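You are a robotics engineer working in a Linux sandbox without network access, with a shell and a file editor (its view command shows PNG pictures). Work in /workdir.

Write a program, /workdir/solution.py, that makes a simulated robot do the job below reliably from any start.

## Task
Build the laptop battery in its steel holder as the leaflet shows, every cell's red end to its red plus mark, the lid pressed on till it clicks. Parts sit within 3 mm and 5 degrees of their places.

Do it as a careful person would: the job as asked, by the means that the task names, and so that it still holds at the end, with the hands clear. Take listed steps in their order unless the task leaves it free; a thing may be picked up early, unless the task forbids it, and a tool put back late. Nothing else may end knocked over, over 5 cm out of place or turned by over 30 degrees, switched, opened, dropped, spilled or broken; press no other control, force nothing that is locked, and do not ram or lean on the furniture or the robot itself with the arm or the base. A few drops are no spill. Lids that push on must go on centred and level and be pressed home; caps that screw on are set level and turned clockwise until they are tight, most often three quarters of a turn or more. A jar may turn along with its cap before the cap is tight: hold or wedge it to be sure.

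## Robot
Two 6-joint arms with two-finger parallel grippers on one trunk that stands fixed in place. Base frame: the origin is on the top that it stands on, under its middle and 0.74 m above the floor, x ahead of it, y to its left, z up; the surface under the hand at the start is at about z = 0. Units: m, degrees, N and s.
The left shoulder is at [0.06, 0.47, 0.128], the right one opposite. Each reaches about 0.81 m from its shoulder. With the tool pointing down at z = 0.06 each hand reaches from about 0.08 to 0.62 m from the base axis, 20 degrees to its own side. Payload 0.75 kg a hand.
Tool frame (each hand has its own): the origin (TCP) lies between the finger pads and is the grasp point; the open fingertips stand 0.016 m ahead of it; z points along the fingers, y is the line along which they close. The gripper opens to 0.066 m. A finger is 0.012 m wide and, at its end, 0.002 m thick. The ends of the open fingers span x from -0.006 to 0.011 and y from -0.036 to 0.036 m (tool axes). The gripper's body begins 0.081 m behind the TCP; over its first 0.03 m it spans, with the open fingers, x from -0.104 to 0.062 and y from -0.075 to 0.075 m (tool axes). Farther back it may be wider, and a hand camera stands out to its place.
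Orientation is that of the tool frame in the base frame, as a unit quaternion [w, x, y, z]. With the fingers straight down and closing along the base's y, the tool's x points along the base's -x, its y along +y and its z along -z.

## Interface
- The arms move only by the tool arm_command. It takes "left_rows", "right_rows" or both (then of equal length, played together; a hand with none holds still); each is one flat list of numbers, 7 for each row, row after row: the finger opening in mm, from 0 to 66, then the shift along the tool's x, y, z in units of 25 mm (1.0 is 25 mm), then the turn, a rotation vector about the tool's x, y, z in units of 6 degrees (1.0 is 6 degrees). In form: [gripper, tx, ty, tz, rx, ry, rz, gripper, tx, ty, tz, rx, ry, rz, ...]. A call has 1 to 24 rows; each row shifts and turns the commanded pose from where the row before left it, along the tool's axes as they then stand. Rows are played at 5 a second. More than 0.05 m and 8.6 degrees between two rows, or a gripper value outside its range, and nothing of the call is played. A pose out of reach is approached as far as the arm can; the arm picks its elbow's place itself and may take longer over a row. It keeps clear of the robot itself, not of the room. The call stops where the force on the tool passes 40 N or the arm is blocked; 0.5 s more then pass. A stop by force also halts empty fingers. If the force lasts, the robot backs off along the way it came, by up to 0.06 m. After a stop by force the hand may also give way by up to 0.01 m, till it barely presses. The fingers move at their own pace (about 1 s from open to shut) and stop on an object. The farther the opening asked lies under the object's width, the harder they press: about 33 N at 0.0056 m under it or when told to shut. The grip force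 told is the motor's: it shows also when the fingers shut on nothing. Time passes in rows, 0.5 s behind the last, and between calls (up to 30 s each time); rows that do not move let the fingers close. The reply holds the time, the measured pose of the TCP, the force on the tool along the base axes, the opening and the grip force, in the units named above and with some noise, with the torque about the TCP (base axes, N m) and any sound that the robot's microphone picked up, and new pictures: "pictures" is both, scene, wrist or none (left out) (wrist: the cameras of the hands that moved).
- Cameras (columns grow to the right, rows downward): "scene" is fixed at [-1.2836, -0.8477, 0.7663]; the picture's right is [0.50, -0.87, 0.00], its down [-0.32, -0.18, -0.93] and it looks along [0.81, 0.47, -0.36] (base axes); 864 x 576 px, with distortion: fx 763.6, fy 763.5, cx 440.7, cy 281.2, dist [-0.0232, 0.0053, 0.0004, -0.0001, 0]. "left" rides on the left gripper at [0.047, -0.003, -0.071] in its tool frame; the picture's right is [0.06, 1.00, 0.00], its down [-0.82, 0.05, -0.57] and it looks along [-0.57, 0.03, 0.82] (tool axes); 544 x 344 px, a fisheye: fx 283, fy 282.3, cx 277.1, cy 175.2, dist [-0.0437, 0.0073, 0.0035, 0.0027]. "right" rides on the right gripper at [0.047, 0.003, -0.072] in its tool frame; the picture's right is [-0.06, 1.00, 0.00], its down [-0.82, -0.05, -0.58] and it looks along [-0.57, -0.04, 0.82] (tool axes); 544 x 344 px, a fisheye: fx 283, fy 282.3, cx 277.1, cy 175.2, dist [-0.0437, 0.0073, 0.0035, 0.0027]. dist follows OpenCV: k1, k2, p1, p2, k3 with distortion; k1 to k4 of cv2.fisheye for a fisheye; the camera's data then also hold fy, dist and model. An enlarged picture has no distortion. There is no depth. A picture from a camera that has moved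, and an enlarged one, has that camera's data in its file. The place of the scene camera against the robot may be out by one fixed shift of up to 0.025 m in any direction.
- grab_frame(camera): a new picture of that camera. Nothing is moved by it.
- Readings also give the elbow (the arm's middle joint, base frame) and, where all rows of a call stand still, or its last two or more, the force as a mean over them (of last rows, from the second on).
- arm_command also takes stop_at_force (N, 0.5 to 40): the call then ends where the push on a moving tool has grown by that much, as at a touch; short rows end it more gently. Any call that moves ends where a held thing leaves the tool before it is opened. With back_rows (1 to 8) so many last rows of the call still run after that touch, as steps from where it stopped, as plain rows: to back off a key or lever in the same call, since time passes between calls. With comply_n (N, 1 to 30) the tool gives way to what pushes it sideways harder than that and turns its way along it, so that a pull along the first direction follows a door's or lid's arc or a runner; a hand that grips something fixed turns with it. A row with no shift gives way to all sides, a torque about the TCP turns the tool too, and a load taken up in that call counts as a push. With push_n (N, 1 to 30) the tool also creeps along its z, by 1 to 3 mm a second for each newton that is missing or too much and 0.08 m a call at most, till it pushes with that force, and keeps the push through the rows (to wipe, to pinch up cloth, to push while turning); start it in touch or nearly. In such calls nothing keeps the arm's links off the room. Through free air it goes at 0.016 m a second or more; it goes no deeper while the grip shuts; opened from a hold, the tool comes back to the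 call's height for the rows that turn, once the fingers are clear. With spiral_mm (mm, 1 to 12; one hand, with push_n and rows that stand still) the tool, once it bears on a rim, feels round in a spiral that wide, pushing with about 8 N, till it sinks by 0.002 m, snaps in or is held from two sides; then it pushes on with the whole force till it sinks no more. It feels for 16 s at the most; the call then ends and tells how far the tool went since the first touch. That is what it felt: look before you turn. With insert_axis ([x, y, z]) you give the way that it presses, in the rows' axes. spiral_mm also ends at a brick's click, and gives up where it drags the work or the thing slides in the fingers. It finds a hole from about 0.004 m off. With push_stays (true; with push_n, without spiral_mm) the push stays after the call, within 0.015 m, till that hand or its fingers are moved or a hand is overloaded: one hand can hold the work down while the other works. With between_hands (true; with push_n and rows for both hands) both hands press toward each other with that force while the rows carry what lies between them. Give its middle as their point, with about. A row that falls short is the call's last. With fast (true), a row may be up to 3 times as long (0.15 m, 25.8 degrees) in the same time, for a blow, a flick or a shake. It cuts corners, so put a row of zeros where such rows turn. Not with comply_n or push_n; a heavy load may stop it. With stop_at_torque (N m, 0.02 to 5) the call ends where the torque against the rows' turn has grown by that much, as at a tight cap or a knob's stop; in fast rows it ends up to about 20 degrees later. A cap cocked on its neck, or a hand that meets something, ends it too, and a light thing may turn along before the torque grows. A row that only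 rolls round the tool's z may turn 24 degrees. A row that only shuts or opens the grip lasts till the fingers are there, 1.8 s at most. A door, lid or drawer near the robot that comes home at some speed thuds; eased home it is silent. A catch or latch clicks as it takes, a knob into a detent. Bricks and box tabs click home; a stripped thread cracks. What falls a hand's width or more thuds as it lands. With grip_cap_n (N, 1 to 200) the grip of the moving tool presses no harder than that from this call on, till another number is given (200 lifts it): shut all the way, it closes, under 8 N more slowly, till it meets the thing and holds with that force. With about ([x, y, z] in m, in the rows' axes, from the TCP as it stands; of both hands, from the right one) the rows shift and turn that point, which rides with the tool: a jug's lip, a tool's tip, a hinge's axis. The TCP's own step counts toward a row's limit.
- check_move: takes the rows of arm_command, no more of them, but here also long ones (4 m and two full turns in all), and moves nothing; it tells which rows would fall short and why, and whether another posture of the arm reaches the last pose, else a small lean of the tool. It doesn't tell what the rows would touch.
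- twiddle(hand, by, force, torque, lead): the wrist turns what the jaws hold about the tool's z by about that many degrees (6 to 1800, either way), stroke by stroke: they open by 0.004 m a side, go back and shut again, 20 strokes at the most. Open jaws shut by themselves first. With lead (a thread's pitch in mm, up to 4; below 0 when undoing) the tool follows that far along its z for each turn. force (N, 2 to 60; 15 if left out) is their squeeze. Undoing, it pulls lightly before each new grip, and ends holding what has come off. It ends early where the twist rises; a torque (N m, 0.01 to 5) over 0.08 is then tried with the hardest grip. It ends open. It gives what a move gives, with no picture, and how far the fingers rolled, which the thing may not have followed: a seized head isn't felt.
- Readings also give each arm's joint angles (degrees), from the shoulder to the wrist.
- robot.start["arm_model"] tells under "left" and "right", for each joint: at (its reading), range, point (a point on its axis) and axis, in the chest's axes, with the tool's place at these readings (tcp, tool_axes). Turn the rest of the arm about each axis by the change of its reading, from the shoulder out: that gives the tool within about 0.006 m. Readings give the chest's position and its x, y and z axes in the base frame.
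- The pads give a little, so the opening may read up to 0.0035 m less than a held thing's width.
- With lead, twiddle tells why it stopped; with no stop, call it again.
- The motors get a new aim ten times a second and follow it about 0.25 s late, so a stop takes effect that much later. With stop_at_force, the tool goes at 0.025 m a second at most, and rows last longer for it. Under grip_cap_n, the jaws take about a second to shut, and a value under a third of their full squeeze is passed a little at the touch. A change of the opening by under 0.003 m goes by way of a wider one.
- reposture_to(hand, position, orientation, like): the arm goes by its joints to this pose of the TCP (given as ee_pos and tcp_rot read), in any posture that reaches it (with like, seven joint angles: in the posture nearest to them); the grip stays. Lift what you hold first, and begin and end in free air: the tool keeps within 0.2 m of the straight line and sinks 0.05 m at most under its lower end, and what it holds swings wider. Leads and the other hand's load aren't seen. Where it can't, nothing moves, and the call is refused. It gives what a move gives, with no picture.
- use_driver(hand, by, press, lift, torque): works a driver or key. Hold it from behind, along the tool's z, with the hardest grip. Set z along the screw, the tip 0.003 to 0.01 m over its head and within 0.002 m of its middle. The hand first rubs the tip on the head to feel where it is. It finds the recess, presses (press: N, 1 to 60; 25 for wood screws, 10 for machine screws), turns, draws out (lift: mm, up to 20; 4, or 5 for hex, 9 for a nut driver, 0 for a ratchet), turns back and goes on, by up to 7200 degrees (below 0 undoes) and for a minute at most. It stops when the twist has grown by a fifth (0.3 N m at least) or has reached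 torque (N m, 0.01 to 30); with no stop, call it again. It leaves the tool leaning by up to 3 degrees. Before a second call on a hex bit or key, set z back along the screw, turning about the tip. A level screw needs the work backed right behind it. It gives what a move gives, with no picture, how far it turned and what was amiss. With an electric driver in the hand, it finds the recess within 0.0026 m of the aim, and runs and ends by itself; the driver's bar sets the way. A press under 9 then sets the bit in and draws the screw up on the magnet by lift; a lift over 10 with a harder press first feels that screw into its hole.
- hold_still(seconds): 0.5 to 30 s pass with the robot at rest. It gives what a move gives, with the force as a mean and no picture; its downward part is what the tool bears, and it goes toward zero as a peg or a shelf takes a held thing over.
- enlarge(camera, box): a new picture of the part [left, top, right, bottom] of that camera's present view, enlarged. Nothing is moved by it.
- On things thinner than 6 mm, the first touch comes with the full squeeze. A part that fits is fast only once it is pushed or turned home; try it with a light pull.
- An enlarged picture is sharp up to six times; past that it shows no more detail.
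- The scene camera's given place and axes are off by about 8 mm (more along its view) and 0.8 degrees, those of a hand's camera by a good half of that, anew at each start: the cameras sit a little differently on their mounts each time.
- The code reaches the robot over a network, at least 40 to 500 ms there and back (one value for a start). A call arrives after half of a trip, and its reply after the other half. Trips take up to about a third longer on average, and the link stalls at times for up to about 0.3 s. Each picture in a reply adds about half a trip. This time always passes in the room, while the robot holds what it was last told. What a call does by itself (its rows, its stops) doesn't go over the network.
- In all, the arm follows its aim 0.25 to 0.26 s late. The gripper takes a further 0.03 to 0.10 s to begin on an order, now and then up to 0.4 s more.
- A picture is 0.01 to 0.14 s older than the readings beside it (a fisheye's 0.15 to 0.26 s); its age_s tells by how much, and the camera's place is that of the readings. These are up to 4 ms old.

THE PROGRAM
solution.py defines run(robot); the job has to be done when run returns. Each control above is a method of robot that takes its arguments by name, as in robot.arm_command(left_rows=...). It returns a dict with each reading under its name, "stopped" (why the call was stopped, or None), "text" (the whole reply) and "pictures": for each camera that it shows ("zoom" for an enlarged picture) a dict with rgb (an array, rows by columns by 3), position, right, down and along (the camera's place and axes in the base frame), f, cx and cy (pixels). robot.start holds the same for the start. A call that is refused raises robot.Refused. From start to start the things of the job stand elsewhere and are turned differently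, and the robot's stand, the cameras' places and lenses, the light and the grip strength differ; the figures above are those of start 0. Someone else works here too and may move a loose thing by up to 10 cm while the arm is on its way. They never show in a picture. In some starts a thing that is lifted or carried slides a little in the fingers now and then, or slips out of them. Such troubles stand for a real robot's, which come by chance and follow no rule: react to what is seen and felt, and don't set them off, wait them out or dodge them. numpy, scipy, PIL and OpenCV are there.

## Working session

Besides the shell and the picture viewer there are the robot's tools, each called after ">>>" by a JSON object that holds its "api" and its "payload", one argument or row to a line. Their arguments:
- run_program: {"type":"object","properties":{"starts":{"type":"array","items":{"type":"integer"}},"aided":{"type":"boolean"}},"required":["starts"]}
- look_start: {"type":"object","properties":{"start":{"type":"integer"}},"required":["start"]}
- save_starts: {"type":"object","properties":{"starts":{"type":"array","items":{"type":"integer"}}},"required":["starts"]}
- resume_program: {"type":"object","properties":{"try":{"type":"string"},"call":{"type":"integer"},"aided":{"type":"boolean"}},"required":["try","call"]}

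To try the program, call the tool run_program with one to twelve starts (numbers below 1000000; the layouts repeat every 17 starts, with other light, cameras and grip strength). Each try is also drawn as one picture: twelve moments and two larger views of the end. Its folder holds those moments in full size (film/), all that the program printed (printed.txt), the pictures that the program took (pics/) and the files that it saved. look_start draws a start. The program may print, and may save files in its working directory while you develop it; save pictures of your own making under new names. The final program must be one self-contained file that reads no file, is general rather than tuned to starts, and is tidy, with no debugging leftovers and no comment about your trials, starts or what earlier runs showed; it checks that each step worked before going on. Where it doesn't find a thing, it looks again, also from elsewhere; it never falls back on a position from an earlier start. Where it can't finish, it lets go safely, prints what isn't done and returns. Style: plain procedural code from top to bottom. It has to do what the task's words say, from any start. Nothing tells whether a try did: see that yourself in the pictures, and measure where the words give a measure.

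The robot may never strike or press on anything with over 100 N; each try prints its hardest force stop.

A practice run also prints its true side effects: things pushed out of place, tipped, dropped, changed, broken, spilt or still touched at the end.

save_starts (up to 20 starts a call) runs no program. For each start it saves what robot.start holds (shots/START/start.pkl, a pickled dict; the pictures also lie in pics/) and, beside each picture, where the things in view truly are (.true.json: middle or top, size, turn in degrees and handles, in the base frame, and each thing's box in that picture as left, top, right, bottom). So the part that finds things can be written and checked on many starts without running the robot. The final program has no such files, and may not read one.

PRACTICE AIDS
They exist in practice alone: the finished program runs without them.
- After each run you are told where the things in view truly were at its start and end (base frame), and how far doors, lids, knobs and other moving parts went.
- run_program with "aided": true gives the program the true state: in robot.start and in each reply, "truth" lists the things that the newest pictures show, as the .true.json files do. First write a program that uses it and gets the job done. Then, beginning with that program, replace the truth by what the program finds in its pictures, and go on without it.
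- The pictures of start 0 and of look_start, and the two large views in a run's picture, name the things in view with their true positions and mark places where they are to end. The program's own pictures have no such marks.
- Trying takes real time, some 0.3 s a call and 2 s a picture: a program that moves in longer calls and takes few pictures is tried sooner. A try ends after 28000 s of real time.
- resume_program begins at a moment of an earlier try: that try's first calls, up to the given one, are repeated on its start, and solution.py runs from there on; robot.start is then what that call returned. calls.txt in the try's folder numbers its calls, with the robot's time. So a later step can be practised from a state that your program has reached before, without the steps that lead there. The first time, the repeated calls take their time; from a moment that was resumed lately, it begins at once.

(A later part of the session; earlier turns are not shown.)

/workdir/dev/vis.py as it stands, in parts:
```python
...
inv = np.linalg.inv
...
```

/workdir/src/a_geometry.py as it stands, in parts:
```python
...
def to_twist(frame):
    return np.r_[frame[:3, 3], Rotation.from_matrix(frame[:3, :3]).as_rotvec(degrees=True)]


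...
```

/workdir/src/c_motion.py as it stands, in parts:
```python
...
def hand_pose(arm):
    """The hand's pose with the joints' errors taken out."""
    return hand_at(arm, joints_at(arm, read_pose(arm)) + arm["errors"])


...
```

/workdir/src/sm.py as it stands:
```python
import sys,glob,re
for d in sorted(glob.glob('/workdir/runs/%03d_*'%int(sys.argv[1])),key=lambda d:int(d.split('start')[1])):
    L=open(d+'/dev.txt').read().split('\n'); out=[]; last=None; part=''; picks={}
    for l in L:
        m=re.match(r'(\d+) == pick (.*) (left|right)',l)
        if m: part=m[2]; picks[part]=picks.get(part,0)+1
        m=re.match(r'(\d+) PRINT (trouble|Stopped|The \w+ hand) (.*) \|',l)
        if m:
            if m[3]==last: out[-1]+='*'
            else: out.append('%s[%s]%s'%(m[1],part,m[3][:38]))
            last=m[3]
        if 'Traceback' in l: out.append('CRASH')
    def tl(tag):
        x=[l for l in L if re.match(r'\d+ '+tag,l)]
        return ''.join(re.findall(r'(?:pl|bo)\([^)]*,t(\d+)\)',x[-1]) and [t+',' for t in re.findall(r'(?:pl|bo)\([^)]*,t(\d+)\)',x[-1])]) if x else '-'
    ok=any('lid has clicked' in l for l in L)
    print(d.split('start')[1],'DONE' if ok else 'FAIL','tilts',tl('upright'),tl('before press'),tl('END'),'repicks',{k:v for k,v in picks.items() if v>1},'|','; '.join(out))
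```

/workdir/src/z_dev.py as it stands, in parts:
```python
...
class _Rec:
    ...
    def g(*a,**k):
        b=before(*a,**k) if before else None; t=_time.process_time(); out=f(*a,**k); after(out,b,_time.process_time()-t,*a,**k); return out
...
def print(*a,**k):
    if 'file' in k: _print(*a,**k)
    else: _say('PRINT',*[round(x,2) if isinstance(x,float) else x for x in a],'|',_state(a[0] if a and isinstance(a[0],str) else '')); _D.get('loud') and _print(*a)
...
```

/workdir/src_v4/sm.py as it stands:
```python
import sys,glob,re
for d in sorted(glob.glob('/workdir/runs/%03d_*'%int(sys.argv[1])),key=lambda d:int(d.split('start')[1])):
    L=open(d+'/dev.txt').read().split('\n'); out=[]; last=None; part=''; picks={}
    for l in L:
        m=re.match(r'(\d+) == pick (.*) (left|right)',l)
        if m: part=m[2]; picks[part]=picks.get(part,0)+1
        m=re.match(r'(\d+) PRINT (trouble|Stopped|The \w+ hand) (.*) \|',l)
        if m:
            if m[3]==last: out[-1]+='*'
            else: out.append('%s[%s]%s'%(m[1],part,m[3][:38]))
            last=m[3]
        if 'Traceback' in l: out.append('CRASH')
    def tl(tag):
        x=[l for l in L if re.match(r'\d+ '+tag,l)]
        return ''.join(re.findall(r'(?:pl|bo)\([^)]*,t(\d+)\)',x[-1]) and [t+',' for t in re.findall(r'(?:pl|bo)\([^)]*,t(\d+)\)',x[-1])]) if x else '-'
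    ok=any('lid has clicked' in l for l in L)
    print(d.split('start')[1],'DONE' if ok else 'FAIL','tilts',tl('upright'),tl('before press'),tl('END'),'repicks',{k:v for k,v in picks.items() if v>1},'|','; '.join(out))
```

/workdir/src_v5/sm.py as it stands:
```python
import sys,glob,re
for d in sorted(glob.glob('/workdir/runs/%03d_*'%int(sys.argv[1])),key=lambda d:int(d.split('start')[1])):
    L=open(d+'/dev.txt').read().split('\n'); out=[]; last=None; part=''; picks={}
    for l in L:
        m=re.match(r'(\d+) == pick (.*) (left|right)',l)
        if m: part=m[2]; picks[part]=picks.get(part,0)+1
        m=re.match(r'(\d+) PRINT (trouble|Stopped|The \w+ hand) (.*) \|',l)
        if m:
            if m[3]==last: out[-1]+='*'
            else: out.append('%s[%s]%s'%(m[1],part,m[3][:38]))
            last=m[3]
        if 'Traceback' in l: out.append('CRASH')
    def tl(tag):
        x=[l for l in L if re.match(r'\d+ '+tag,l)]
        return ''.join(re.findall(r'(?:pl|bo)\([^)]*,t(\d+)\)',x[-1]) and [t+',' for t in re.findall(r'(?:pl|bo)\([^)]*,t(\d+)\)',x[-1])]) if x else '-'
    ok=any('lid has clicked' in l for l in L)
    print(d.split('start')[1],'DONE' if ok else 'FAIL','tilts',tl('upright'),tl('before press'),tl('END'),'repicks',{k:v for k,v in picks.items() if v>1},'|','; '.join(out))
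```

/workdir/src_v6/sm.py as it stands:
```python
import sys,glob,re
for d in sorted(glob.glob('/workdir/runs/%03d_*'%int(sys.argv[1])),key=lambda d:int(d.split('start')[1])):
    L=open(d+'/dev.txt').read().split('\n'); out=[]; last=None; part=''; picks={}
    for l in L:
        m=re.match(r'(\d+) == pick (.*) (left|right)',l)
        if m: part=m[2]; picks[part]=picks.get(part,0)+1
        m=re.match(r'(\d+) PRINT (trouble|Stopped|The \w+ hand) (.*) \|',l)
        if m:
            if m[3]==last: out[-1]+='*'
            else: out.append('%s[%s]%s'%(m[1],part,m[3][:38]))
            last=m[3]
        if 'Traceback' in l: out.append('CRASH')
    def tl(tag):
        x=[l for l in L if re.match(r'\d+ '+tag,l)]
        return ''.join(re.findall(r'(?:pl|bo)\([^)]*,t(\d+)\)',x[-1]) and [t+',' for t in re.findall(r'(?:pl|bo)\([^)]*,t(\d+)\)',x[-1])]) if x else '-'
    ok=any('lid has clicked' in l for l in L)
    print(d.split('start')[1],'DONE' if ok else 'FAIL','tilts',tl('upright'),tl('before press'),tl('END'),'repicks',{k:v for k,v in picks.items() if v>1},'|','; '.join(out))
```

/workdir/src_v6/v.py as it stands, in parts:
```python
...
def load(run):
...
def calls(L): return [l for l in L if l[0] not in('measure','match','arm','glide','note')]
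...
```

>>> {"api": "run_program", "payload": {
  "starts": [44,34,38,41,42,52,53,54,55,56,57,58],
  "aided": true
}}

```text
start 44: the program ran to its end; ended at 1151 s after 825 calls; force stops 0; side effects: none; picture: runs/041_start44/film.png
truly, at the start (base frame, m): steel battery holder middle [0.157, 0.023, 0.009], turned -81.0 degrees; lower battery shell middle [-0.008, -0.247, 0.006], turned -101.0 degrees; contact plate middle [0.296, -0.18, 0.014], turned -89.0 degrees; contact plate middle [0.296, -0.22, 0.014], turned -89.0 degrees; protection board middle [0.3, -0.308, 0.013], turned -89.0 degrees; lithium cell middle [0.056, 0.313, 0.014], turned -2.0 degrees; lithium cell middle [0.054, 0.263, 0.014], turned 178.0 degrees; lithium cell middle [0.052, 0.213, 0.014], turned -2.0 degrees; lithium cell middle [0.156, 0.31, 0.014], turned -2.0 degrees; lithium cell middle [0.154, 0.26, 0.014], turned -2.0 degrees; lithium cell middle [0.152, 0.21, 0.014], turned 178.0 degrees; battery lid middle [0.162, -0.28, 0.007], turned -108.0 degrees; leaflet middle [0.398, 0.121, 0.133], turned -100.0 degrees; slotted parts rack middle [0.297, -0.268, 0.007], turned -89.0 degrees; cell rack middle [0.104, 0.262, 0.004], turned -92.0 degrees
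truly, at the end (base frame, m): steel battery holder middle [0.157, 0.023, 0.009], turned -81.0 degrees; lower battery shell middle [0.157, 0.022, 0.018], turned -81.0 degrees; contact plate middle [0.147, 0.057, 0.022], turned -81.0 degrees; contact plate middle [0.158, -0.014, 0.022], turned -81.0 degrees; protection board middle [0.179, 0.026, 0.022], turned -81.0 degrees; lithium cell middle [0.131, 0.091, 0.023], turned -81.0 degrees; lithium cell middle [0.152, -0.051, 0.023], turned -81.0 degrees; lithium cell middle [0.163, 0.024, 0.023], turned -81.0 degrees; lithium cell middle [0.141, 0.02, 0.023], turned -81.0 degrees; lithium cell middle [0.153, 0.095, 0.023], turned -81.0 degrees; lithium cell middle [0.174, -0.048, 0.023], turned -81.0 degrees; battery lid middle [0.157, 0.022, 0.028], turned -81.0 degrees; slotted parts rack middle [0.294, -0.272, 0.007], turned -89.0 degrees; cell rack middle [0.104, 0.266, 0.004], turned -93.0 degrees; leaflet middle [0.398, 0.121, 0.133], turned -100.0 degrees

start 34: the program ran to its end; ended at 663 s after 413 calls; force stops 0; side effects: none; picture: runs/041_start34/film.png
truly, at the start (base frame, m): steel battery holder middle [0.151, 0.02, 0.009], turned -74.0 degrees; lower battery shell middle [-0.009, -0.273, 0.006], turned -90.0 degrees; contact plate middle [0.189, -0.157, 0.014], turned -95.0 degrees; contact plate middle [0.186, -0.197, 0.014], turned -95.0 degrees; protection board middle [0.181, -0.285, 0.013], turned -95.0 degrees; lithium cell middle [0.052, 0.328, 0.014], turned -8.0 degrees; lithium cell middle [0.045, 0.279, 0.014], turned 172.0 degrees; lithium cell middle [0.039, 0.229, 0.014], turned -8.0 degrees; lithium cell middle [0.151, 0.315, 0.014], turned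 -8.0 degrees; lithium cell middle [0.144, 0.265, 0.014], turned -8.0 degrees; lithium cell middle [0.138, 0.216, 0.014], turned 172.0 degrees; battery lid middle [0.076, -0.241, 0.007], turned -86.0 degrees; cell rack middle [0.095, 0.272, 0.004], turned -98.0 degrees; slotted parts rack middle [0.182, -0.245, 0.007], turned -95.0 degrees; leaflet middle [0.415, -0.091, 0.133], turned -102.0 degrees
truly, at the end (base frame, m): steel battery holder middle [0.151, 0.02, 0.009], turned -74.0 degrees; lower battery shell middle [0.152, 0.022, 0.021], turned -74.0 degrees; contact plate middle [0.138, 0.055, 0.027], turned -75.0 degrees; contact plate middle [0.157, -0.014, 0.025], turned -75.0 degrees; protection board middle [0.174, 0.027, 0.026], turned -74.0 degrees; lithium cell middle [0.052, 0.328, 0.014], turned -8.0 degrees; lithium cell middle [0.045, 0.279, 0.014], turned 172.0 degrees; lithium cell middle [0.039, 0.229, 0.014], turned -8.0 degrees; lithium cell middle [0.151, 0.315, 0.014], turned -8.0 degrees; lithium cell middle [0.144, 0.265, 0.014], turned -8.0 degrees; lithium cell middle [0.138, 0.216, 0.014], turned 172.0 degrees; battery lid middle [0.076, -0.241, 0.007], turned -86.0 degrees; slotted parts rack middle [0.18, -0.251, 0.007], turned -94.0 degrees; cell rack middle [0.095, 0.272, 0.004], turned -98.0 degrees; leaflet middle [0.415, -0.091, 0.133], turned -102.0 degrees

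start 38: the program ran to its end; ended at 1265 s after 1000 calls; force stops 0; side effects: none; picture: runs/041_start38/film.png
truly, at the start (base frame, m): steel battery holder middle [0.145, 0.018, 0.009], turned -74.0 degrees; lower battery shell middle [-0.003, -0.273, 0.006], turned -84.0 degrees; contact plate middle [0.208, -0.221, 0.014], turned -74.0 degrees; contact plate middle [0.219, -0.259, 0.014], turned -74.0 degrees; protection board middle [0.246, -0.343, 0.013], turned -74.0 degrees; lithium cell middle [0.105, 0.336, 0.014], turned -21.0 degrees; lithium cell middle [0.086, 0.289, 0.014], turned 159.0 degrees; lithium cell middle [0.068, 0.243, 0.014], turned -21.0 degrees; lithium cell middle [0.198, 0.299, 0.014], turned -21.0 degrees; lithium cell middle [0.18, 0.253, 0.014], turned -21.0 degrees; lithium cell middle [0.161, 0.206, 0.014], turned 159.0 degrees; battery lid middle [0.099, -0.29, 0.007], turned -90.0 degrees; leaflet middle [0.438, -0.034, 0.133], turned -99.0 degrees; cell rack middle [0.133, 0.271, 0.004], turned -111.0 degrees; slotted parts rack middle [0.232, -0.305, 0.007], turned -74.0 degrees
truly, at the end (base frame, m): steel battery holder middle [0.145, 0.018, 0.009], turned -74.0 degrees; lower battery shell middle [0.145, 0.018, 0.018], turned -74.0 degrees; contact plate middle [0.131, 0.051, 0.022], turned -74.0 degrees; contact plate middle [0.15, -0.018, 0.022], turned -74.0 degrees; protection board middle [0.166, 0.024, 0.022], turned -74.0 degrees; lithium cell middle [0.11, 0.082, 0.023], turned -74.0 degrees; lithium cell middle [0.13, 0.014, 0.023], turned -74.0 degrees; lithium cell middle [0.132, 0.089, 0.023], turned -74.0 degrees; lithium cell middle [0.149, -0.056, 0.023], turned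 -74.0 degrees; lithium cell middle [0.15, 0.02, 0.023], turned -74.0 degrees; lithium cell middle [0.17, -0.05, 0.023], turned -74.0 degrees; battery lid middle [0.145, 0.018, 0.028], turned -74.0 degrees; slotted parts rack middle [0.23, -0.31, 0.007], turned -73.0 degrees; cell rack middle [0.133, 0.271, 0.004], turned -111.0 degrees; leaflet middle [0.438, -0.034, 0.133], turned -99.0 degrees

start 41: the program ran to its end; ended at 1624 s after 1205 calls; force stops 0; side effects: none; picture: runs/041_start41/film.png
truly, at the start (base frame, m): steel battery holder middle [0.147, 0.021, 0.009], turned -71.0 degrees; lower battery shell middle [0.0, -0.171, 0.006], turned -92.0 degrees; contact plate middle [0.209, -0.161, 0.014], turned -85.0 degrees; contact plate middle [0.212, -0.201, 0.014], turned -85.0 degrees; protection board middle [0.222, -0.288, 0.013], turned -85.0 degrees; lithium cell middle [0.115, 0.313, 0.014], turned 5.0 degrees; lithium cell middle [0.119, 0.263, 0.014], turned -175.0 degrees; lithium cell middle [0.123, 0.214, 0.014], turned 5.0 degrees; lithium cell middle [0.215, 0.322, 0.014], turned 5.0 degrees; lithium cell middle [0.219, 0.272, 0.014], turned 5.0 degrees; lithium cell middle [0.223, 0.222, 0.014], turned -175.0 degrees; battery lid middle [0.125, -0.26, 0.007], turned -90.0 degrees; leaflet middle [0.411, -0.115, 0.133], turned -78.0 degrees; slotted parts rack middle [0.216, -0.249, 0.007], turned -85.0 degrees; cell rack middle [0.169, 0.268, 0.004], turned -85.0 degrees
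truly, at the end (base frame, m): steel battery holder middle [0.147, 0.021, 0.009], turned -71.0 degrees; lower battery shell middle [0.146, 0.021, 0.018], turned -71.0 degrees; contact plate middle [0.13, 0.053, 0.022], turned -71.0 degrees; contact plate middle [0.154, -0.015, 0.022], turned -71.0 degrees; protection board middle [0.167, 0.028, 0.022], turned -71.0 degrees; lithium cell middle [0.107, 0.083, 0.023], turned -71.0 degrees; lithium cell middle [0.132, 0.015, 0.023], turned -71.0 degrees; lithium cell middle [0.152, 0.022, 0.023], turned -71.0 degrees; lithium cell middle [0.155, -0.052, 0.023], turned -71.0 degrees; lithium cell middle [0.129, 0.091, 0.023], turned -71.0 degrees; lithium cell middle [0.176, -0.045, 0.023], turned -71.0 degrees; battery lid middle [0.146, 0.021, 0.028], turned -71.0 degrees; slotted parts rack middle [0.213, -0.254, 0.007], turned -85.0 degrees; cell rack middle [0.169, 0.269, 0.004], turned -86.0 degrees; leaflet middle [0.411, -0.115, 0.133], turned -78.0 degrees

start 42: the program ran to its end; ended at 1512 s after 1164 calls; force stops 0; side effects: none; picture: runs/041_start42/film.png
truly, at the start (base frame, m): steel battery holder middle [0.152, 0.014, 0.009], turned -96.0 degrees; lower battery shell middle [-0.014, -0.284, 0.006], turned -90.0 degrees; contact plate middle [0.189, -0.2, 0.014], turned -68.0 degrees; contact plate middle [0.204, -0.237, 0.014], turned -68.0 degrees; protection board middle [0.239, -0.318, 0.013], turned -68.0 degrees; lithium cell middle [0.052, 0.335, 0.014], turned 5.0 degrees; lithium cell middle [0.056, 0.286, 0.014], turned -175.0 degrees; lithium cell middle [0.06, 0.236, 0.014], turned 5.0 degrees; lithium cell middle [0.151, 0.344, 0.014], turned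 5.0 degrees; lithium cell middle [0.156, 0.294, 0.014], turned 5.0 degrees; lithium cell middle [0.16, 0.244, 0.014], turned -175.0 degrees; battery lid middle [0.087, -0.284, 0.007], turned -91.0 degrees; slotted parts rack middle [0.222, -0.282, 0.007], turned -68.0 degrees; cell rack middle [0.106, 0.29, 0.004], turned -85.0 degrees; leaflet middle [0.407, -0.081, 0.133], turned -91.0 degrees
truly, at the end (base frame, m): steel battery holder middle [0.152, 0.014, 0.009], turned -96.0 degrees; lower battery shell middle [0.151, 0.015, 0.018], turned -95.0 degrees; contact plate middle [0.15, 0.051, 0.022], turned -96.0 degrees; contact plate middle [0.143, -0.021, 0.022], turned -96.0 degrees; protection board middle [0.173, 0.013, 0.022], turned -95.0 degrees; lithium cell middle [0.142, 0.087, 0.023], turned -95.0 degrees; lithium cell middle [0.128, -0.056, 0.023], turned -96.0 degrees; lithium cell middle [0.157, 0.014, 0.023], turned -96.0 degrees; lithium cell middle [0.135, 0.016, 0.023], turned -96.0 degrees; lithium cell middle [0.164, 0.085, 0.023], turned -95.0 degrees; lithium cell middle [0.151, -0.058, 0.023], turned -95.0 degrees; battery lid middle [0.151, 0.015, 0.028], turned -95.0 degrees; slotted parts rack middle [0.22, -0.288, 0.007], turned -68.0 degrees; cell rack middle [0.105, 0.268, 0.004], turned -79.0 degrees; leaflet middle [0.407, -0.081, 0.133], turned -91.0 degrees

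start 52: the program ran to its end; ended at 1638 s after 1297 calls; force stops 0; side effects: none; picture: runs/041_start52/film.png
truly, at the start (base frame, m): steel battery holder middle [0.178, -0.045, 0.009], turned 78.0 degrees; lower battery shell middle [0.251, 0.23, 0.006], turned 87.0 degrees; contact plate middle [0.004, 0.109, 0.014], turned 98.0 degrees; contact plate middle [-0.002, 0.149, 0.014], turned 98.0 degrees; protection board middle [-0.017, 0.235, 0.013], turned 98.0 degrees; lithium cell middle [0.199, -0.37, 0.014], turned 164.0 degrees; lithium cell middle [0.212, -0.322, 0.014], turned -16.0 degrees; lithium cell middle [0.226, -0.274, 0.014], turned 164.0 degrees; lithium cell middle [0.103, -0.343, 0.014], turned 164.0 degrees; lithium cell middle [0.116, -0.295, 0.014], turned 164.0 degrees; lithium cell middle [0.13, -0.247, 0.014], turned -16.0 degrees; battery lid middle [0.165, 0.234, 0.007], turned 90.0 degrees; cell rack middle [0.164, -0.309, 0.004], turned 74.0 degrees
truly, at the end (base frame, m): steel battery holder middle [0.178, -0.045, 0.009], turned 78.0 degrees; lower battery shell middle [0.177, -0.045, 0.018], turned 78.0 degrees; contact plate middle [0.174, -0.081, 0.022], turned 78.0 degrees; contact plate middle [0.189, -0.01, 0.022], turned 78.0 degrees; protection board middle [0.156, -0.04, 0.022], turned 78.0 degrees; lithium cell middle [0.193, -0.048, 0.023], turned 78.0 degrees; lithium cell middle [0.156, -0.114, 0.023], turned 78.0 degrees; lithium cell middle [0.186, 0.028, 0.023], turned 78.0 degrees; lithium cell middle [0.178, -0.118, 0.023], turned 78.0 degrees; lithium cell middle [0.207, 0.023, 0.023], turned 78.0 degrees; lithium cell middle [0.171, -0.043, 0.023], turned 78.0 degrees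; battery lid middle [0.177, -0.045, 0.028], turned 78.0 degrees; cell rack middle [0.17, -0.286, 0.004], turned 68.0 degrees; slotted parts rack middle [-0.008, 0.203, 0.007], turned 98.0 degrees

start 53: the program ran to its end; ended at 1061 s after 814 calls; force stops 0; side effects: none; picture: runs/041_start53/film.png
truly, at the start (base frame, m): steel battery holder middle [0.138, 0.007, 0.009], turned -99.0 degrees; lower battery shell middle [-0.004, -0.28, 0.006], turned -93.0 degrees; contact plate middle [0.185, -0.191, 0.014], turned -88.0 degrees; contact plate middle [0.187, -0.231, 0.014], turned -88.0 degrees; protection board middle [0.193, -0.319, 0.013], turned -88.0 degrees; lithium cell middle [0.091, 0.339, 0.014], turned -6.0 degrees; lithium cell middle [0.085, 0.289, 0.014], turned 174.0 degrees; lithium cell middle [0.08, 0.239, 0.014], turned -6.0 degrees; lithium cell middle [0.19, 0.328, 0.014], turned -6.0 degrees; lithium cell middle [0.185, 0.278, 0.014], turned -6.0 degrees; lithium cell middle [0.179, 0.228, 0.014], turned 174.0 degrees; battery lid middle [0.084, -0.275, 0.007], turned -89.0 degrees; leaflet middle [0.355, -0.067, 0.133], turned -87.0 degrees; cell rack middle [0.135, 0.284, 0.004], turned -96.0 degrees; slotted parts rack middle [0.189, -0.279, 0.007], turned -88.0 degrees
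truly, at the end (base frame, m): steel battery holder middle [0.138, 0.007, 0.009], turned -99.0 degrees; lower battery shell middle [0.138, 0.008, 0.018], turned -99.0 degrees; contact plate middle [0.139, 0.044, 0.022], turned -100.0 degrees; contact plate middle [0.127, -0.027, 0.022], turned -99.0 degrees; protection board middle [0.159, 0.005, 0.022], turned -99.0 degrees; lithium cell middle [0.133, 0.082, 0.023], turned -99.0 degrees; lithium cell middle [0.122, 0.01, 0.023], turned -99.0 degrees; lithium cell middle [0.144, 0.007, 0.023], turned -99.0 degrees; lithium cell middle [0.11, -0.06, 0.023], turned -99.0 degrees; lithium cell middle [0.155, 0.078, 0.023], turned -99.0 degrees; lithium cell middle [0.132, -0.064, 0.023], turned -99.0 degrees; battery lid middle [0.138, 0.008, 0.028], turned -99.0 degrees; slotted parts rack middle [0.187, -0.283, 0.007], turned -88.0 degrees; cell rack middle [0.135, 0.265, 0.004], turned -91.0 degrees; leaflet middle [0.355, -0.067, 0.133], turned -87.0 degrees

start 54: the program ran to its end; ended at 1498 s after 1206 calls; force stops 0; side effects: none; picture: runs/041_start54/film.png
truly, at the start (base frame, m): steel battery holder middle [0.142, 0.008, 0.009], turned -76.0 degrees; lower battery shell middle [-0.023, -0.226, 0.006], turned -91.0 degrees; contact plate middle [0.218, -0.163, 0.014], turned -91.0 degrees; contact plate middle [0.217, -0.203, 0.014], turned -91.0 degrees; protection board middle [0.218, -0.291, 0.013], turned -91.0 degrees; lithium cell middle [0.085, 0.324, 0.014], turned -7.0 degrees; lithium cell middle [0.079, 0.274, 0.014], turned 173.0 degrees; lithium cell middle [0.073, 0.224, 0.014], turned -7.0 degrees; lithium cell middle [0.184, 0.312, 0.014], turned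 -7.0 degrees; lithium cell middle [0.179, 0.263, 0.014], turned -7.0 degrees; lithium cell middle [0.173, 0.213, 0.014], turned 173.0 degrees; battery lid middle [0.106, -0.284, 0.007], turned -96.0 degrees; leaflet middle [0.387, -0.049, 0.133], turned -85.0 degrees; slotted parts rack middle [0.216, -0.251, 0.007], turned -91.0 degrees; cell rack middle [0.129, 0.268, 0.004], turned -97.0 degrees
truly, at the end (base frame, m): steel battery holder middle [0.142, 0.008, 0.009], turned -76.0 degrees; lower battery shell middle [0.141, 0.008, 0.018], turned -76.0 degrees; contact plate middle [0.129, 0.042, 0.022], turned -76.0 degrees; contact plate middle [0.146, -0.028, 0.022], turned -76.0 degrees; protection board middle [0.163, 0.013, 0.022], turned -76.0 degrees; lithium cell middle [0.109, 0.074, 0.023], turned -77.0 degrees; lithium cell middle [0.126, 0.004, 0.023], turned -76.0 degrees; lithium cell middle [0.148, 0.01, 0.023], turned -76.0 degrees; lithium cell middle [0.143, -0.066, 0.023], turned -76.0 degrees; lithium cell middle [0.13, 0.079, 0.023], turned -76.0 degrees; lithium cell middle [0.164, -0.061, 0.023], turned -77.0 degrees; battery lid middle [0.141, 0.008, 0.028], turned -76.0 degrees; slotted parts rack middle [0.212, -0.26, 0.007], turned -91.0 degrees; cell rack middle [0.129, 0.269, 0.004], turned -97.0 degrees; leaflet middle [0.387, -0.049, 0.133], turned -85.0 degrees

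start 55: the program ran to its end; ended at 1396 s after 1095 calls; force stops 0; side effects: none; picture: runs/041_start55/film.png
truly, at the start (base frame, m): steel battery holder middle [0.145, 0.018, 0.009], turned -74.0 degrees; lower battery shell middle [-0.003, -0.273, 0.006], turned -84.0 degrees; contact plate middle [0.208, -0.221, 0.014], turned -74.0 degrees; contact plate middle [0.219, -0.259, 0.014], turned -74.0 degrees; protection board middle [0.246, -0.343, 0.013], turned -74.0 degrees; lithium cell middle [0.105, 0.336, 0.014], turned -21.0 degrees; lithium cell middle [0.086, 0.289, 0.014], turned 159.0 degrees; lithium cell middle [0.068, 0.243, 0.014], turned -21.0 degrees; lithium cell middle [0.198, 0.299, 0.014], turned -21.0 degrees; lithium cell middle [0.18, 0.253, 0.014], turned -21.0 degrees; lithium cell middle [0.161, 0.206, 0.014], turned 159.0 degrees; battery lid middle [0.099, -0.29, 0.007], turned -90.0 degrees; leaflet middle [0.438, -0.034, 0.133], turned -99.0 degrees; slotted parts rack middle [0.232, -0.305, 0.007], turned -74.0 degrees; cell rack middle [0.133, 0.271, 0.004], turned -111.0 degrees
truly, at the end (base frame, m): steel battery holder middle [0.145, 0.018, 0.009], turned -74.0 degrees; lower battery shell middle [0.145, 0.017, 0.018], turned -74.0 degrees; contact plate middle [0.13, 0.05, 0.022], turned -74.0 degrees; contact plate middle [0.149, -0.018, 0.022], turned -74.0 degrees; protection board middle [0.166, 0.023, 0.022], turned -74.0 degrees; lithium cell middle [0.109, 0.082, 0.023], turned -74.0 degrees; lithium cell middle [0.129, 0.013, 0.023], turned -74.0 degrees; lithium cell middle [0.131, 0.089, 0.023], turned -74.0 degrees; lithium cell middle [0.149, -0.056, 0.023], turned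 -74.0 degrees; lithium cell middle [0.15, 0.019, 0.023], turned -74.0 degrees; lithium cell middle [0.17, -0.05, 0.023], turned -74.0 degrees; battery lid middle [0.145, 0.017, 0.028], turned -74.0 degrees; slotted parts rack middle [0.227, -0.312, 0.007], turned -74.0 degrees; cell rack middle [0.13, 0.258, 0.004], turned -108.0 degrees; leaflet middle [0.438, -0.034, 0.133], turned -99.0 degrees

start 56: the program ran to its end; ended at 1668 s after 1211 calls; force stops 0; side effects: none; picture: runs/041_start56/film.png
truly, at the start (base frame, m): steel battery holder middle [0.129, 0.031, 0.009], turned -89.0 degrees; lower battery shell middle [0.002, -0.3, 0.006], turned -89.0 degrees; contact plate middle [0.225, -0.195, 0.014], turned -99.0 degrees; contact plate middle [0.218, -0.235, 0.014], turned -99.0 degrees; protection board middle [0.207, -0.322, 0.013], turned -99.0 degrees; lithium cell middle [0.002, 0.343, 0.014], turned 1.0 degrees; lithium cell middle [0.003, 0.293, 0.014], turned -179.0 degrees; lithium cell middle [0.004, 0.243, 0.014], turned 1.0 degrees; lithium cell middle [0.102, 0.345, 0.014], turned 1.0 degrees; lithium cell middle [0.103, 0.295, 0.014], turned 1.0 degrees; lithium cell middle [0.104, 0.245, 0.014], turned -179.0 degrees; battery lid middle [0.112, -0.256, 0.007], turned -89.0 degrees; slotted parts rack middle [0.211, -0.282, 0.007], turned -99.0 degrees
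truly, at the end (base frame, m): steel battery holder middle [0.129, 0.031, 0.009], turned -89.0 degrees; lower battery shell middle [0.129, 0.03, 0.018], turned -89.0 degrees; contact plate middle [0.122, 0.066, 0.022], turned -89.0 degrees; contact plate middle [0.125, -0.006, 0.022], turned -88.0 degrees; protection board middle [0.15, 0.03, 0.022], turned -89.0 degrees; lithium cell middle [0.113, 0.03, 0.023], turned -88.0 degrees; lithium cell middle [0.133, 0.102, 0.023], turned -89.0 degrees; lithium cell middle [0.136, -0.042, 0.023], turned -89.0 degrees; lithium cell middle [0.111, 0.102, 0.023], turned -89.0 degrees; lithium cell middle [0.114, -0.042, 0.023], turned -89.0 degrees; lithium cell middle [0.135, 0.03, 0.023], turned -89.0 degrees; battery lid middle [0.129, 0.03, 0.028], turned -89.0 degrees; slotted parts rack middle [0.206, -0.288, 0.007], turned -99.0 degrees; cell rack middle [0.054, 0.256, 0.004], turned -89.0 degrees; leaflet middle [0.381, -0.01, 0.133], turned -87.0 degrees

start 57: the program ran to its end; ended at 1525 s after 1122 calls; force stops 0; side effects: none; picture: runs/041_start57/film.png
truly, at the start (base frame, m): steel battery holder middle [0.122, 0.022, 0.009], turned -88.0 degrees; lower battery shell middle [-0.007, -0.288, 0.006], turned -77.0 degrees; contact plate middle [0.235, -0.228, 0.014], turned -103.0 degrees; contact plate middle [0.226, -0.266, 0.014], turned -103.0 degrees; protection board middle [0.208, -0.353, 0.013], turned -103.0 degrees; lithium cell middle [0.024, 0.341, 0.014], turned -6.0 degrees; lithium cell middle [0.019, 0.292, 0.014], turned 174.0 degrees; lithium cell middle [0.013, 0.242, 0.014], turned -6.0 degrees; lithium cell middle [0.124, 0.33, 0.014], turned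 -6.0 degrees; lithium cell middle [0.118, 0.281, 0.014], turned -6.0 degrees; lithium cell middle [0.113, 0.231, 0.014], turned 174.0 degrees; battery lid middle [0.11, -0.259, 0.007], turned -91.0 degrees; slotted parts rack middle [0.215, -0.313, 0.007], turned -103.0 degrees; cell rack middle [0.069, 0.286, 0.004], turned -96.0 degrees
truly, at the end (base frame, m): steel battery holder middle [0.122, 0.022, 0.009], turned -88.0 degrees; lower battery shell middle [0.121, 0.022, 0.018], turned -88.0 degrees; contact plate middle [0.115, 0.058, 0.022], turned -88.0 degrees; contact plate middle [0.118, -0.014, 0.022], turned -88.0 degrees; protection board middle [0.143, 0.023, 0.022], turned -88.0 degrees; lithium cell middle [0.102, 0.093, 0.023], turned -88.0 degrees; lithium cell middle [0.108, -0.05, 0.023], turned -88.0 degrees; lithium cell middle [0.127, 0.023, 0.023], turned -88.0 degrees; lithium cell middle [0.105, 0.022, 0.023], turned -88.0 degrees; lithium cell middle [0.124, 0.094, 0.023], turned -88.0 degrees; lithium cell middle [0.13, -0.049, 0.023], turned -88.0 degrees; battery lid middle [0.121, 0.022, 0.028], turned -87.0 degrees; slotted parts rack middle [0.21, -0.318, 0.007], turned -104.0 degrees; cell rack middle [0.064, 0.266, 0.004], turned -90.0 degrees; leaflet middle [0.368, 0.05, 0.133], turned -79.0 degrees

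start 58: the program ran to its end; ended at 1187 s after 921 calls; force stops 0; side effects: none; picture: runs/041_start58/film.png
truly, at the start (base frame, m): steel battery holder middle [0.147, 0.021, 0.009], turned -71.0 degrees; lower battery shell middle [0.0, -0.171, 0.006], turned -92.0 degrees; contact plate middle [0.209, -0.161, 0.014], turned -85.0 degrees; contact plate middle [0.212, -0.201, 0.014], turned -85.0 degrees; protection board middle [0.222, -0.288, 0.013], turned -85.0 degrees; lithium cell middle [0.115, 0.313, 0.014], turned 5.0 degrees; lithium cell middle [0.119, 0.263, 0.014], turned -175.0 degrees; lithium cell middle [0.123, 0.214, 0.014], turned 5.0 degrees; lithium cell middle [0.214, 0.322, 0.014], turned 5.0 degrees; lithium cell middle [0.219, 0.272, 0.014], turned 5.0 degrees; lithium cell middle [0.223, 0.222, 0.014], turned -175.0 degrees; battery lid middle [0.125, -0.259, 0.007], turned -90.0 degrees; leaflet middle [0.411, -0.114, 0.133], turned -78.0 degrees; cell rack middle [0.169, 0.268, 0.004], turned -85.0 degrees; slotted parts rack middle [0.216, -0.249, 0.007], turned -85.0 degrees
truly, at the end (base frame, m): steel battery holder middle [0.147, 0.021, 0.009], turned -71.0 degrees; lower battery shell middle [0.146, 0.021, 0.018], turned -71.0 degrees; contact plate middle [0.13, 0.054, 0.022], turned -71.0 degrees; contact plate middle [0.153, -0.015, 0.022], turned -71.0 degrees; protection board middle [0.167, 0.028, 0.022], turned -71.0 degrees; lithium cell middle [0.108, 0.084, 0.023], turned -71.0 degrees; lithium cell middle [0.131, 0.016, 0.023], turned -71.0 degrees; lithium cell middle [0.152, 0.023, 0.023], turned -71.0 degrees; lithium cell middle [0.154, -0.052, 0.023], turned -71.0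 degrees; lithium cell middle [0.129, 0.092, 0.023], turned -71.0 degrees; lithium cell middle [0.176, -0.045, 0.023], turned -71.0 degrees; battery lid middle [0.146, 0.021, 0.028], turned -71.0 degrees; cell rack middle [0.169, 0.268, 0.004], turned -85.0 degrees; slotted parts rack middle [0.213, -0.253, 0.007], turned -85.0 degrees; leaflet middle [0.411, -0.114, 0.133], turned -78.0 degrees
```

```bash
cd /workdir/src; cp -r ../src ../src_v7; python3 -W ignore sm.py 41; grep "PRINT\|END\|== pick\|glide" ../runs/041_start34/dev.txt | cut -c1-150 | head -50
```

```text
34 FAIL tilts - - 2,2,2, repicks {'board': 3} | 223[board]board is not where it was seen*; 322[board]the holder is not where it was seen*****
38 DONE tilts 0,0,0, 0,0,0, 0,0,1, repicks {'cell 4': 2, 'cell 5': 3} | 
41 DONE tilts 0,0,0, 0,0,7, 0,0,7, repicks {'cell 3': 2, 'cell 5': 2, 'cell 6': 6} | 668[cell 5]cell 5 was not gripped; 764[cell 6]stopped in row 13 (left hand): the hel
42 DONE tilts 0,0,1, 0,0,1, 0,0,2, repicks {'cell 2': 2, 'cell 6': 3, 'lid': 3} | 
44 DONE tilts 0,0,0, 0,0,0, 0,0,1, repicks {'cell 4': 2, 'cell 6': 2} | 470[cell 4]cell 4 was not gripped; 628[cell 6]stopped in row 8 (left hand): the held
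52 DONE tilts 0,0,1, 0,0,1, 0,0,2, repicks {'shell': 2, 'cell 1': 2, 'cell 3': 2, 'cell 5': 3, 'lid': 3} | 59[shell]shell is not where it was seen; 709[cell 5]stopped in row 16 (right hand): the he; 776[cell 5]the fingers do not get round cell 5
53 DONE tilts 0,0,0, 0,0,0, 0,0,1, repicks {} | 
54 DONE tilts 0,0,1, 0,0,1, 0,0,2, repicks {'cell 2': 3, 'cell 4': 2, 'cell 5': 3, 'cell 6': 2} | 630[cell 4]stopped in row 10 (left hand): the hel; 906[cell 6]stopped in row 15 (left hand): the hel
55 DONE tilts 0,0,0, 0,0,0, 0,0,1, repicks {'cell 3': 2, 'cell 5': 2} | 
56 DONE tilts 0,0,1, 0,0,1, 0,0,2, repicks {'cell 3': 4} | 499[cell 3]stopped in row 15 (left hand): the hel; 571[cell 3]cell 3 is not in its seat
57 DONE tilts 0,0,1, 0,0,7, 0,0,7, repicks {'cell 2': 2, 'cell 5': 4} | 
58 DONE tilts 0,0,1, 0,0,1, 0,0,2, repicks {} | 
54 == pick shell right roll 0 d=206 t= 108.4
73 glide 15 steps h=-0.2 [-0.1  0.4 -0.2 -0.3 -0.   0.1] [0. 0. 1.]
103 glide 22 steps h=0.2 [ 0.5  0.1  0.2  0.4 -1.   0.1] [ 0.4 -0.9  9.5]
108 PRINT shell seated [-0.1 -0.4 -0.7  0.4 -0.1 -0. ] -0.3 | (0,0,z18,t0)
108 == pick plate 1 right roll 0 d=335 t= 178.1
130 glide 16 steps h=0.1 [-0.1 -0.5  0.1  0.3 -0.5  0.2] [-0.6  0.2  0.9]
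158 glide 20 steps h=0.2 [-0.2  0.2  0.2  1.   0.  -0.1] [0.7 0.2 6.4]
164 PRINT plate 1 seated [-0.3 -0.1  0.8 -1.1  3.2  0.5] 1.2 | (-0,-1,z23,t0)
164 PRINT plate 1 lean 0.8 | (-0,-1,z23,t0)
164 == pick plate 2 right roll 0 d=296 t= 246.6
186 glide 17 steps h=-0.8 [-0.7 -0.1 -0.8  1.2 -0.4 -0. ] [-0.3 -0.2  0.3]
214 glide 20 steps h=-0.1 [-0.2 -0.  -0.1  0.7 -0.5 -0. ] [-0.2 -0.8  5.8]
220 PRINT plate 2 seated [-0.1 -0.   0.6 -0.5  2.5  0.3] 0.8 | (1,-1,z23,t0)
220 PRINT plate 1 lean 0.1 | (1,-2,z23,t0)
220 PRINT plate 2 lean 0.8 | (1,-1,z23,t0)
220 == pick board right roll 0 d=213 t= 313.4
223 PRINT trouble board is not where it was seen | 
234 == pick board right roll 0 d=211 t= 338.8
236 PRINT trouble board is not where it was seen | 
247 == pick board right roll 0 d=211 t= 364.2
269 glide 17 steps h=-1.2 [ 0.4  0.4 -1.2 -0.9 -1.   0.1] [0.1 0.7 0.3]
298 glide 21 steps h=0.0 [ 1.3  0.4  0.  -0.6 -1.   0.1] [0.8 0.8 6.9]
304 PRINT board seated [-2.1  1.8  2.7 -2.3  0.  -0.9] 2.8 | (-0,5,z26,t2)
304 PRINT plate 2 lean -2.2 | (-2,1,z25,t2)
322 PRINT trouble the holder is not where it was seen | 
340 PRINT trouble the holder is not where it was seen | 
358 PRINT trouble the holder is not where it was seen | 
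376 PRINT trouble the holder is not where it was seen | 
394 PRINT trouble the holder is not where it was seen | 
412 PRINT trouble the holder is not where it was seen | 
412 PRINT Stopped, as the holder is not where it was seen. Not done: cell 1, cell 2, cell 3, cell 4, cell 5, cell 6, lid, pressing the lid on | 
413 END sh(-2,2,z21,t2) pl(-1,2,z27,t2) pl(-2,1,z25,t2) bo(-0,5,z26,t2) ce ce ce ce ce ce li
```

```bash
cd /workdir/src; sed -n '/^220 == pick/,/^323/p' ../runs/041_start34/dev.txt | grep -v "match\|measure \(lid\|cell\)" | cut -c1-130; python3 -W ignore - <<'EOF'
from v import *
L=load('41:34'); C=calls(L); g=[k for t,k,r in L if t=='glide' and k['n']==298][0]
for n in range(294,304):
    r=C[n][2]; arm=dict(g['arm'],reply=r); print(n,to_twist(inv(g['goal'])@hand_pose(arm)).round(1),r['right_contact_force'],r['right_opening'],r['right_grip_force'],[(np.array(x['centre'])*1000,x['tilt']) for x in r.get('truth',[]) if 'shell' in x['name']])
EOF
python3 -W ignore v.py 41:34 223 236 304 306
```

```text
220 == pick board right roll 0 d=213 t= 313.4
223 measure rack 2 0.27 [ 0.  0. -0.  0.  0.  0.] 0.2s
223 PRINT trouble board is not where it was seen | 
234 measure rack 2 0.93 [-1.  -0.1 -3.   0.   0.   0.9] 0.1s
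234 measure rack 2 0.23 [ 0.  0.  0.  0.  0. -0.] 0.1s
234 == pick board right roll 0 d=211 t= 338.8
236 measure rack 2 0.36 [-1.   0.  -0.6 -0.1 -0.1  0. ] 0.2s
236 PRINT trouble board is not where it was seen | 
247 measure rack 2 0.93 [-1.4  0.4 -3.   0.  -0.   0.8] 0.1s
247 measure rack 2 0.23 [ 0.  0.  0.  0.  0. -0.] 0.1s
247 == pick board right roll 0 d=211 t= 364.2
249 measure rack 2 0.41 [-0.3 -0.3 -0.7 -0.1 -0.1 -0.1] 0.2s
252 measure rack 2 0.73 [-1.2 -0.2  0.2 -1.  -0.2  0. ] 0.1s
252 measure board 1 0.62 [-0.   0.1  0.1  0.   0.  -0. ] 0.1s
269 glide 17 steps h=-1.2 [ 0.4  0.4 -1.2 -0.9 -1.   0.1] [0.1 0.7 0.3]
271 opening (0,) 5.3 31.1
274 measure board 1 0.76 [-1.9  0.1  0.1 -0.5 -0.  -0. ] 0.0s
274 measure holder 2 0.90 [-1.4 -0.8 -0.3 -0.  -0.1  0.1] 0.3s
274 measure holder 1 0.98 [ 0.  -0.1  0.  -0.  -0.  -0.1] 0.1s
274 measure shell 1 0.85 [-0.   0.1 -0.   0.  -0.   0.1] 0.2s
277 measure board 1 0.83 [ 0.1 -0.   0.3  0.1  0.   0.1] 0.1s
277 measure holder 2 0.93 [ 0.2 -0.  -0.4 -0.  -0.1 -0.1] 0.4s
277 measure holder 1 0.95 [ 0. -0.  0. -0.  0. -0.] 0.1s
277 measure shell 1 0.92 [-0.  0. -0. -0. -0.  0.] 0.3s
298 glide 21 steps h=0.0 [ 1.3  0.4  0.  -0.6 -1.   0.1] [0.8 0.8 6.9]
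300 opening (22,) 21.7 0.0
304 measure holder 2 0.55 [-2.2  2.1  2.7 -0.1  1.2 -0.9] 0.4s
304 measure board 1 0.88 [-2.1  1.8  2.7 -2.3  0.  -0.9] 0.1s
304 PRINT board seated [-2.1  1.8  2.7 -2.3  0.  -0.9] 2.8 | (-0,5,z26,t2)
304 PRINT plate 2 lean -2.2 | (-2,1,z25,t2)
307 measure holder 2 0.42 [-2.1  2.6  2.5 -0.   1.  -1. ] 0.5s
313 measure holder 2 0.42 [-2.   0.6  2.8 -0.1  1.1 -0.4] 0.6s
319 measure holder 2 0.42 [-1.8  0.8  2.8 -0.   1.2 -0.3] 0.6s
322 PRINT trouble the holder is not where it was seen | 
325 measure holder 2 0.41 [-1.8  0.7  2.9 -0.   1.1 -0.4] 0.5s
331 measure holder 2 0.42 [-2.1  0.8  2.9 -0.   1.2 -0.5] 0.6s
337 measure holder 2 0.42 [-2.1  1.   2.7 -0.1  1.2 -0.3] 0.5s
340 PRINT trouble the holder is not where it was seen | 
343 measure holder 2 0.42 [-1.7  0.9  2.6 -0.1  1.1 -0.4] 0.5s
349 measure holder 2 0.42 [-2.1  0.9  3.  -0.   1.2 -0.3] 0.5s
355 measure holder 2 0.41 [-1.9  0.8  2.9 -0.   1.2 -0.4] 0.6s
358 PRINT trouble the holder is not where it was seen | 
361 measure holder 2 0.42 [-1.9  0.7  2.8 -0.   1.1 -0.3] 0.6s
367 measure holder 2 0.42 [-2.1  1.   2.9 -0.   1.1 -0.4] 0.6s
373 measure holder 2 0.41 [-2.1  0.9  2.8 -0.   1.2 -0.4] 0.7s
376 PRINT trouble the holder is not where it was seen | 
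379 measure holder 2 0.42 [-2.1  0.7  2.9 -0.   1.2 -0.4] 0.6s
385 measure holder 2 0.41 [-2.   0.8  2.8 -0.1  1.2 -0.3] 0.6s
391 measure holder 2 0.42 [-2.   0.7  3.  -0.1  1.1 -0.4] 0.6s
394 PRINT trouble the holder is not where it was seen | 
397 measure holder 2 0.42 [-2.   0.7  2.8 -0.   1.2 -0.4] 0.5s
403 measure holder 2 0.42 [-1.9  0.8  2.6 -0.   1.1 -0.4] 0.6s
409 measure holder 2 0.41 [-2.2  1.   2.8 -0.   1.2 -0.3] 0.7s
412 PRINT trouble the holder is not where it was seen | 
412 PRINT Stopped, as the holder is not where it was seen. Not done: cell 1, cell 2, cell 3, cell 4, cell 5, cell 6, lid, pressing
413 END sh(-2,2,z21,t2) pl(-1,2,z27,t2) pl(-2,1,z25,t2) bo(-0,5,z26,t2) ce ce ce ce ce ce li
294 [ 0.9 -0.   3.7 -0.6 -0.7  0. ] [0.1, 1.9, 2.2] 0.0053 30.7 [(array([151.,  20.,  18.]), 0)]
295 [ 1.1  0.2  2.5 -0.4 -0.8  0.1] [-0.3, 0.4, 1.7] 0.0053 31.0 [(array([151.,  20.,  18.]), 0)]
296 [ 1.2  0.4  0.9 -0.4 -0.9  0.1] [0.1, 0.6, 1.5] 0.0053 31.2 [(array([151.,  20.,  18.]), 0)]
297 [ 1.2  0.4  0.3 -0.6 -0.8  0.1] [0.4, 1.2, 3.6] 0.0053 30.9 [(array([151.,  20.,  18.]), 0)]
298 [ 1.3  0.4  0.  -0.6 -1.   0.1] [0.8, 0.8, 6.9] 0.0053 31.0 [(array([151.,  20.,  18.]), 0)]
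299 [ 1.2  0.5  0.  -0.6 -1.   0.1] [-0.8, 1.6, 3.3] 0.0053 30.8 [(array([151.,  20.,  18.]), 0)]
300 [ 1.6  7.  -0.4  0.1 -0.6  0.4] [-2.9, -1.5, 6.3] 0.0217 0.0 [(array([152.,  20.,  20.]), 4)]
301 [ 2.2  4.7 23.3  0.6  0.8  0.3] [-0.6, -0.1, -1.1] 0.0222 0.1 [(array([152.,  22.,  21.]), 2)]
302 [-40.7  -3.2  38.1   0.   -0.5  -0.2] [1.4, 3.4, 0.2] 0.0658 0.2 [(array([152.,  22.,  21.]), 2)]
303 [-40.9  -3.1  38.1   0.   -0.5  -0.2] [0.9, 3.4, -0.4] 0.0658 0.0 [(array([152.,  22.,  21.]), 2)]
```

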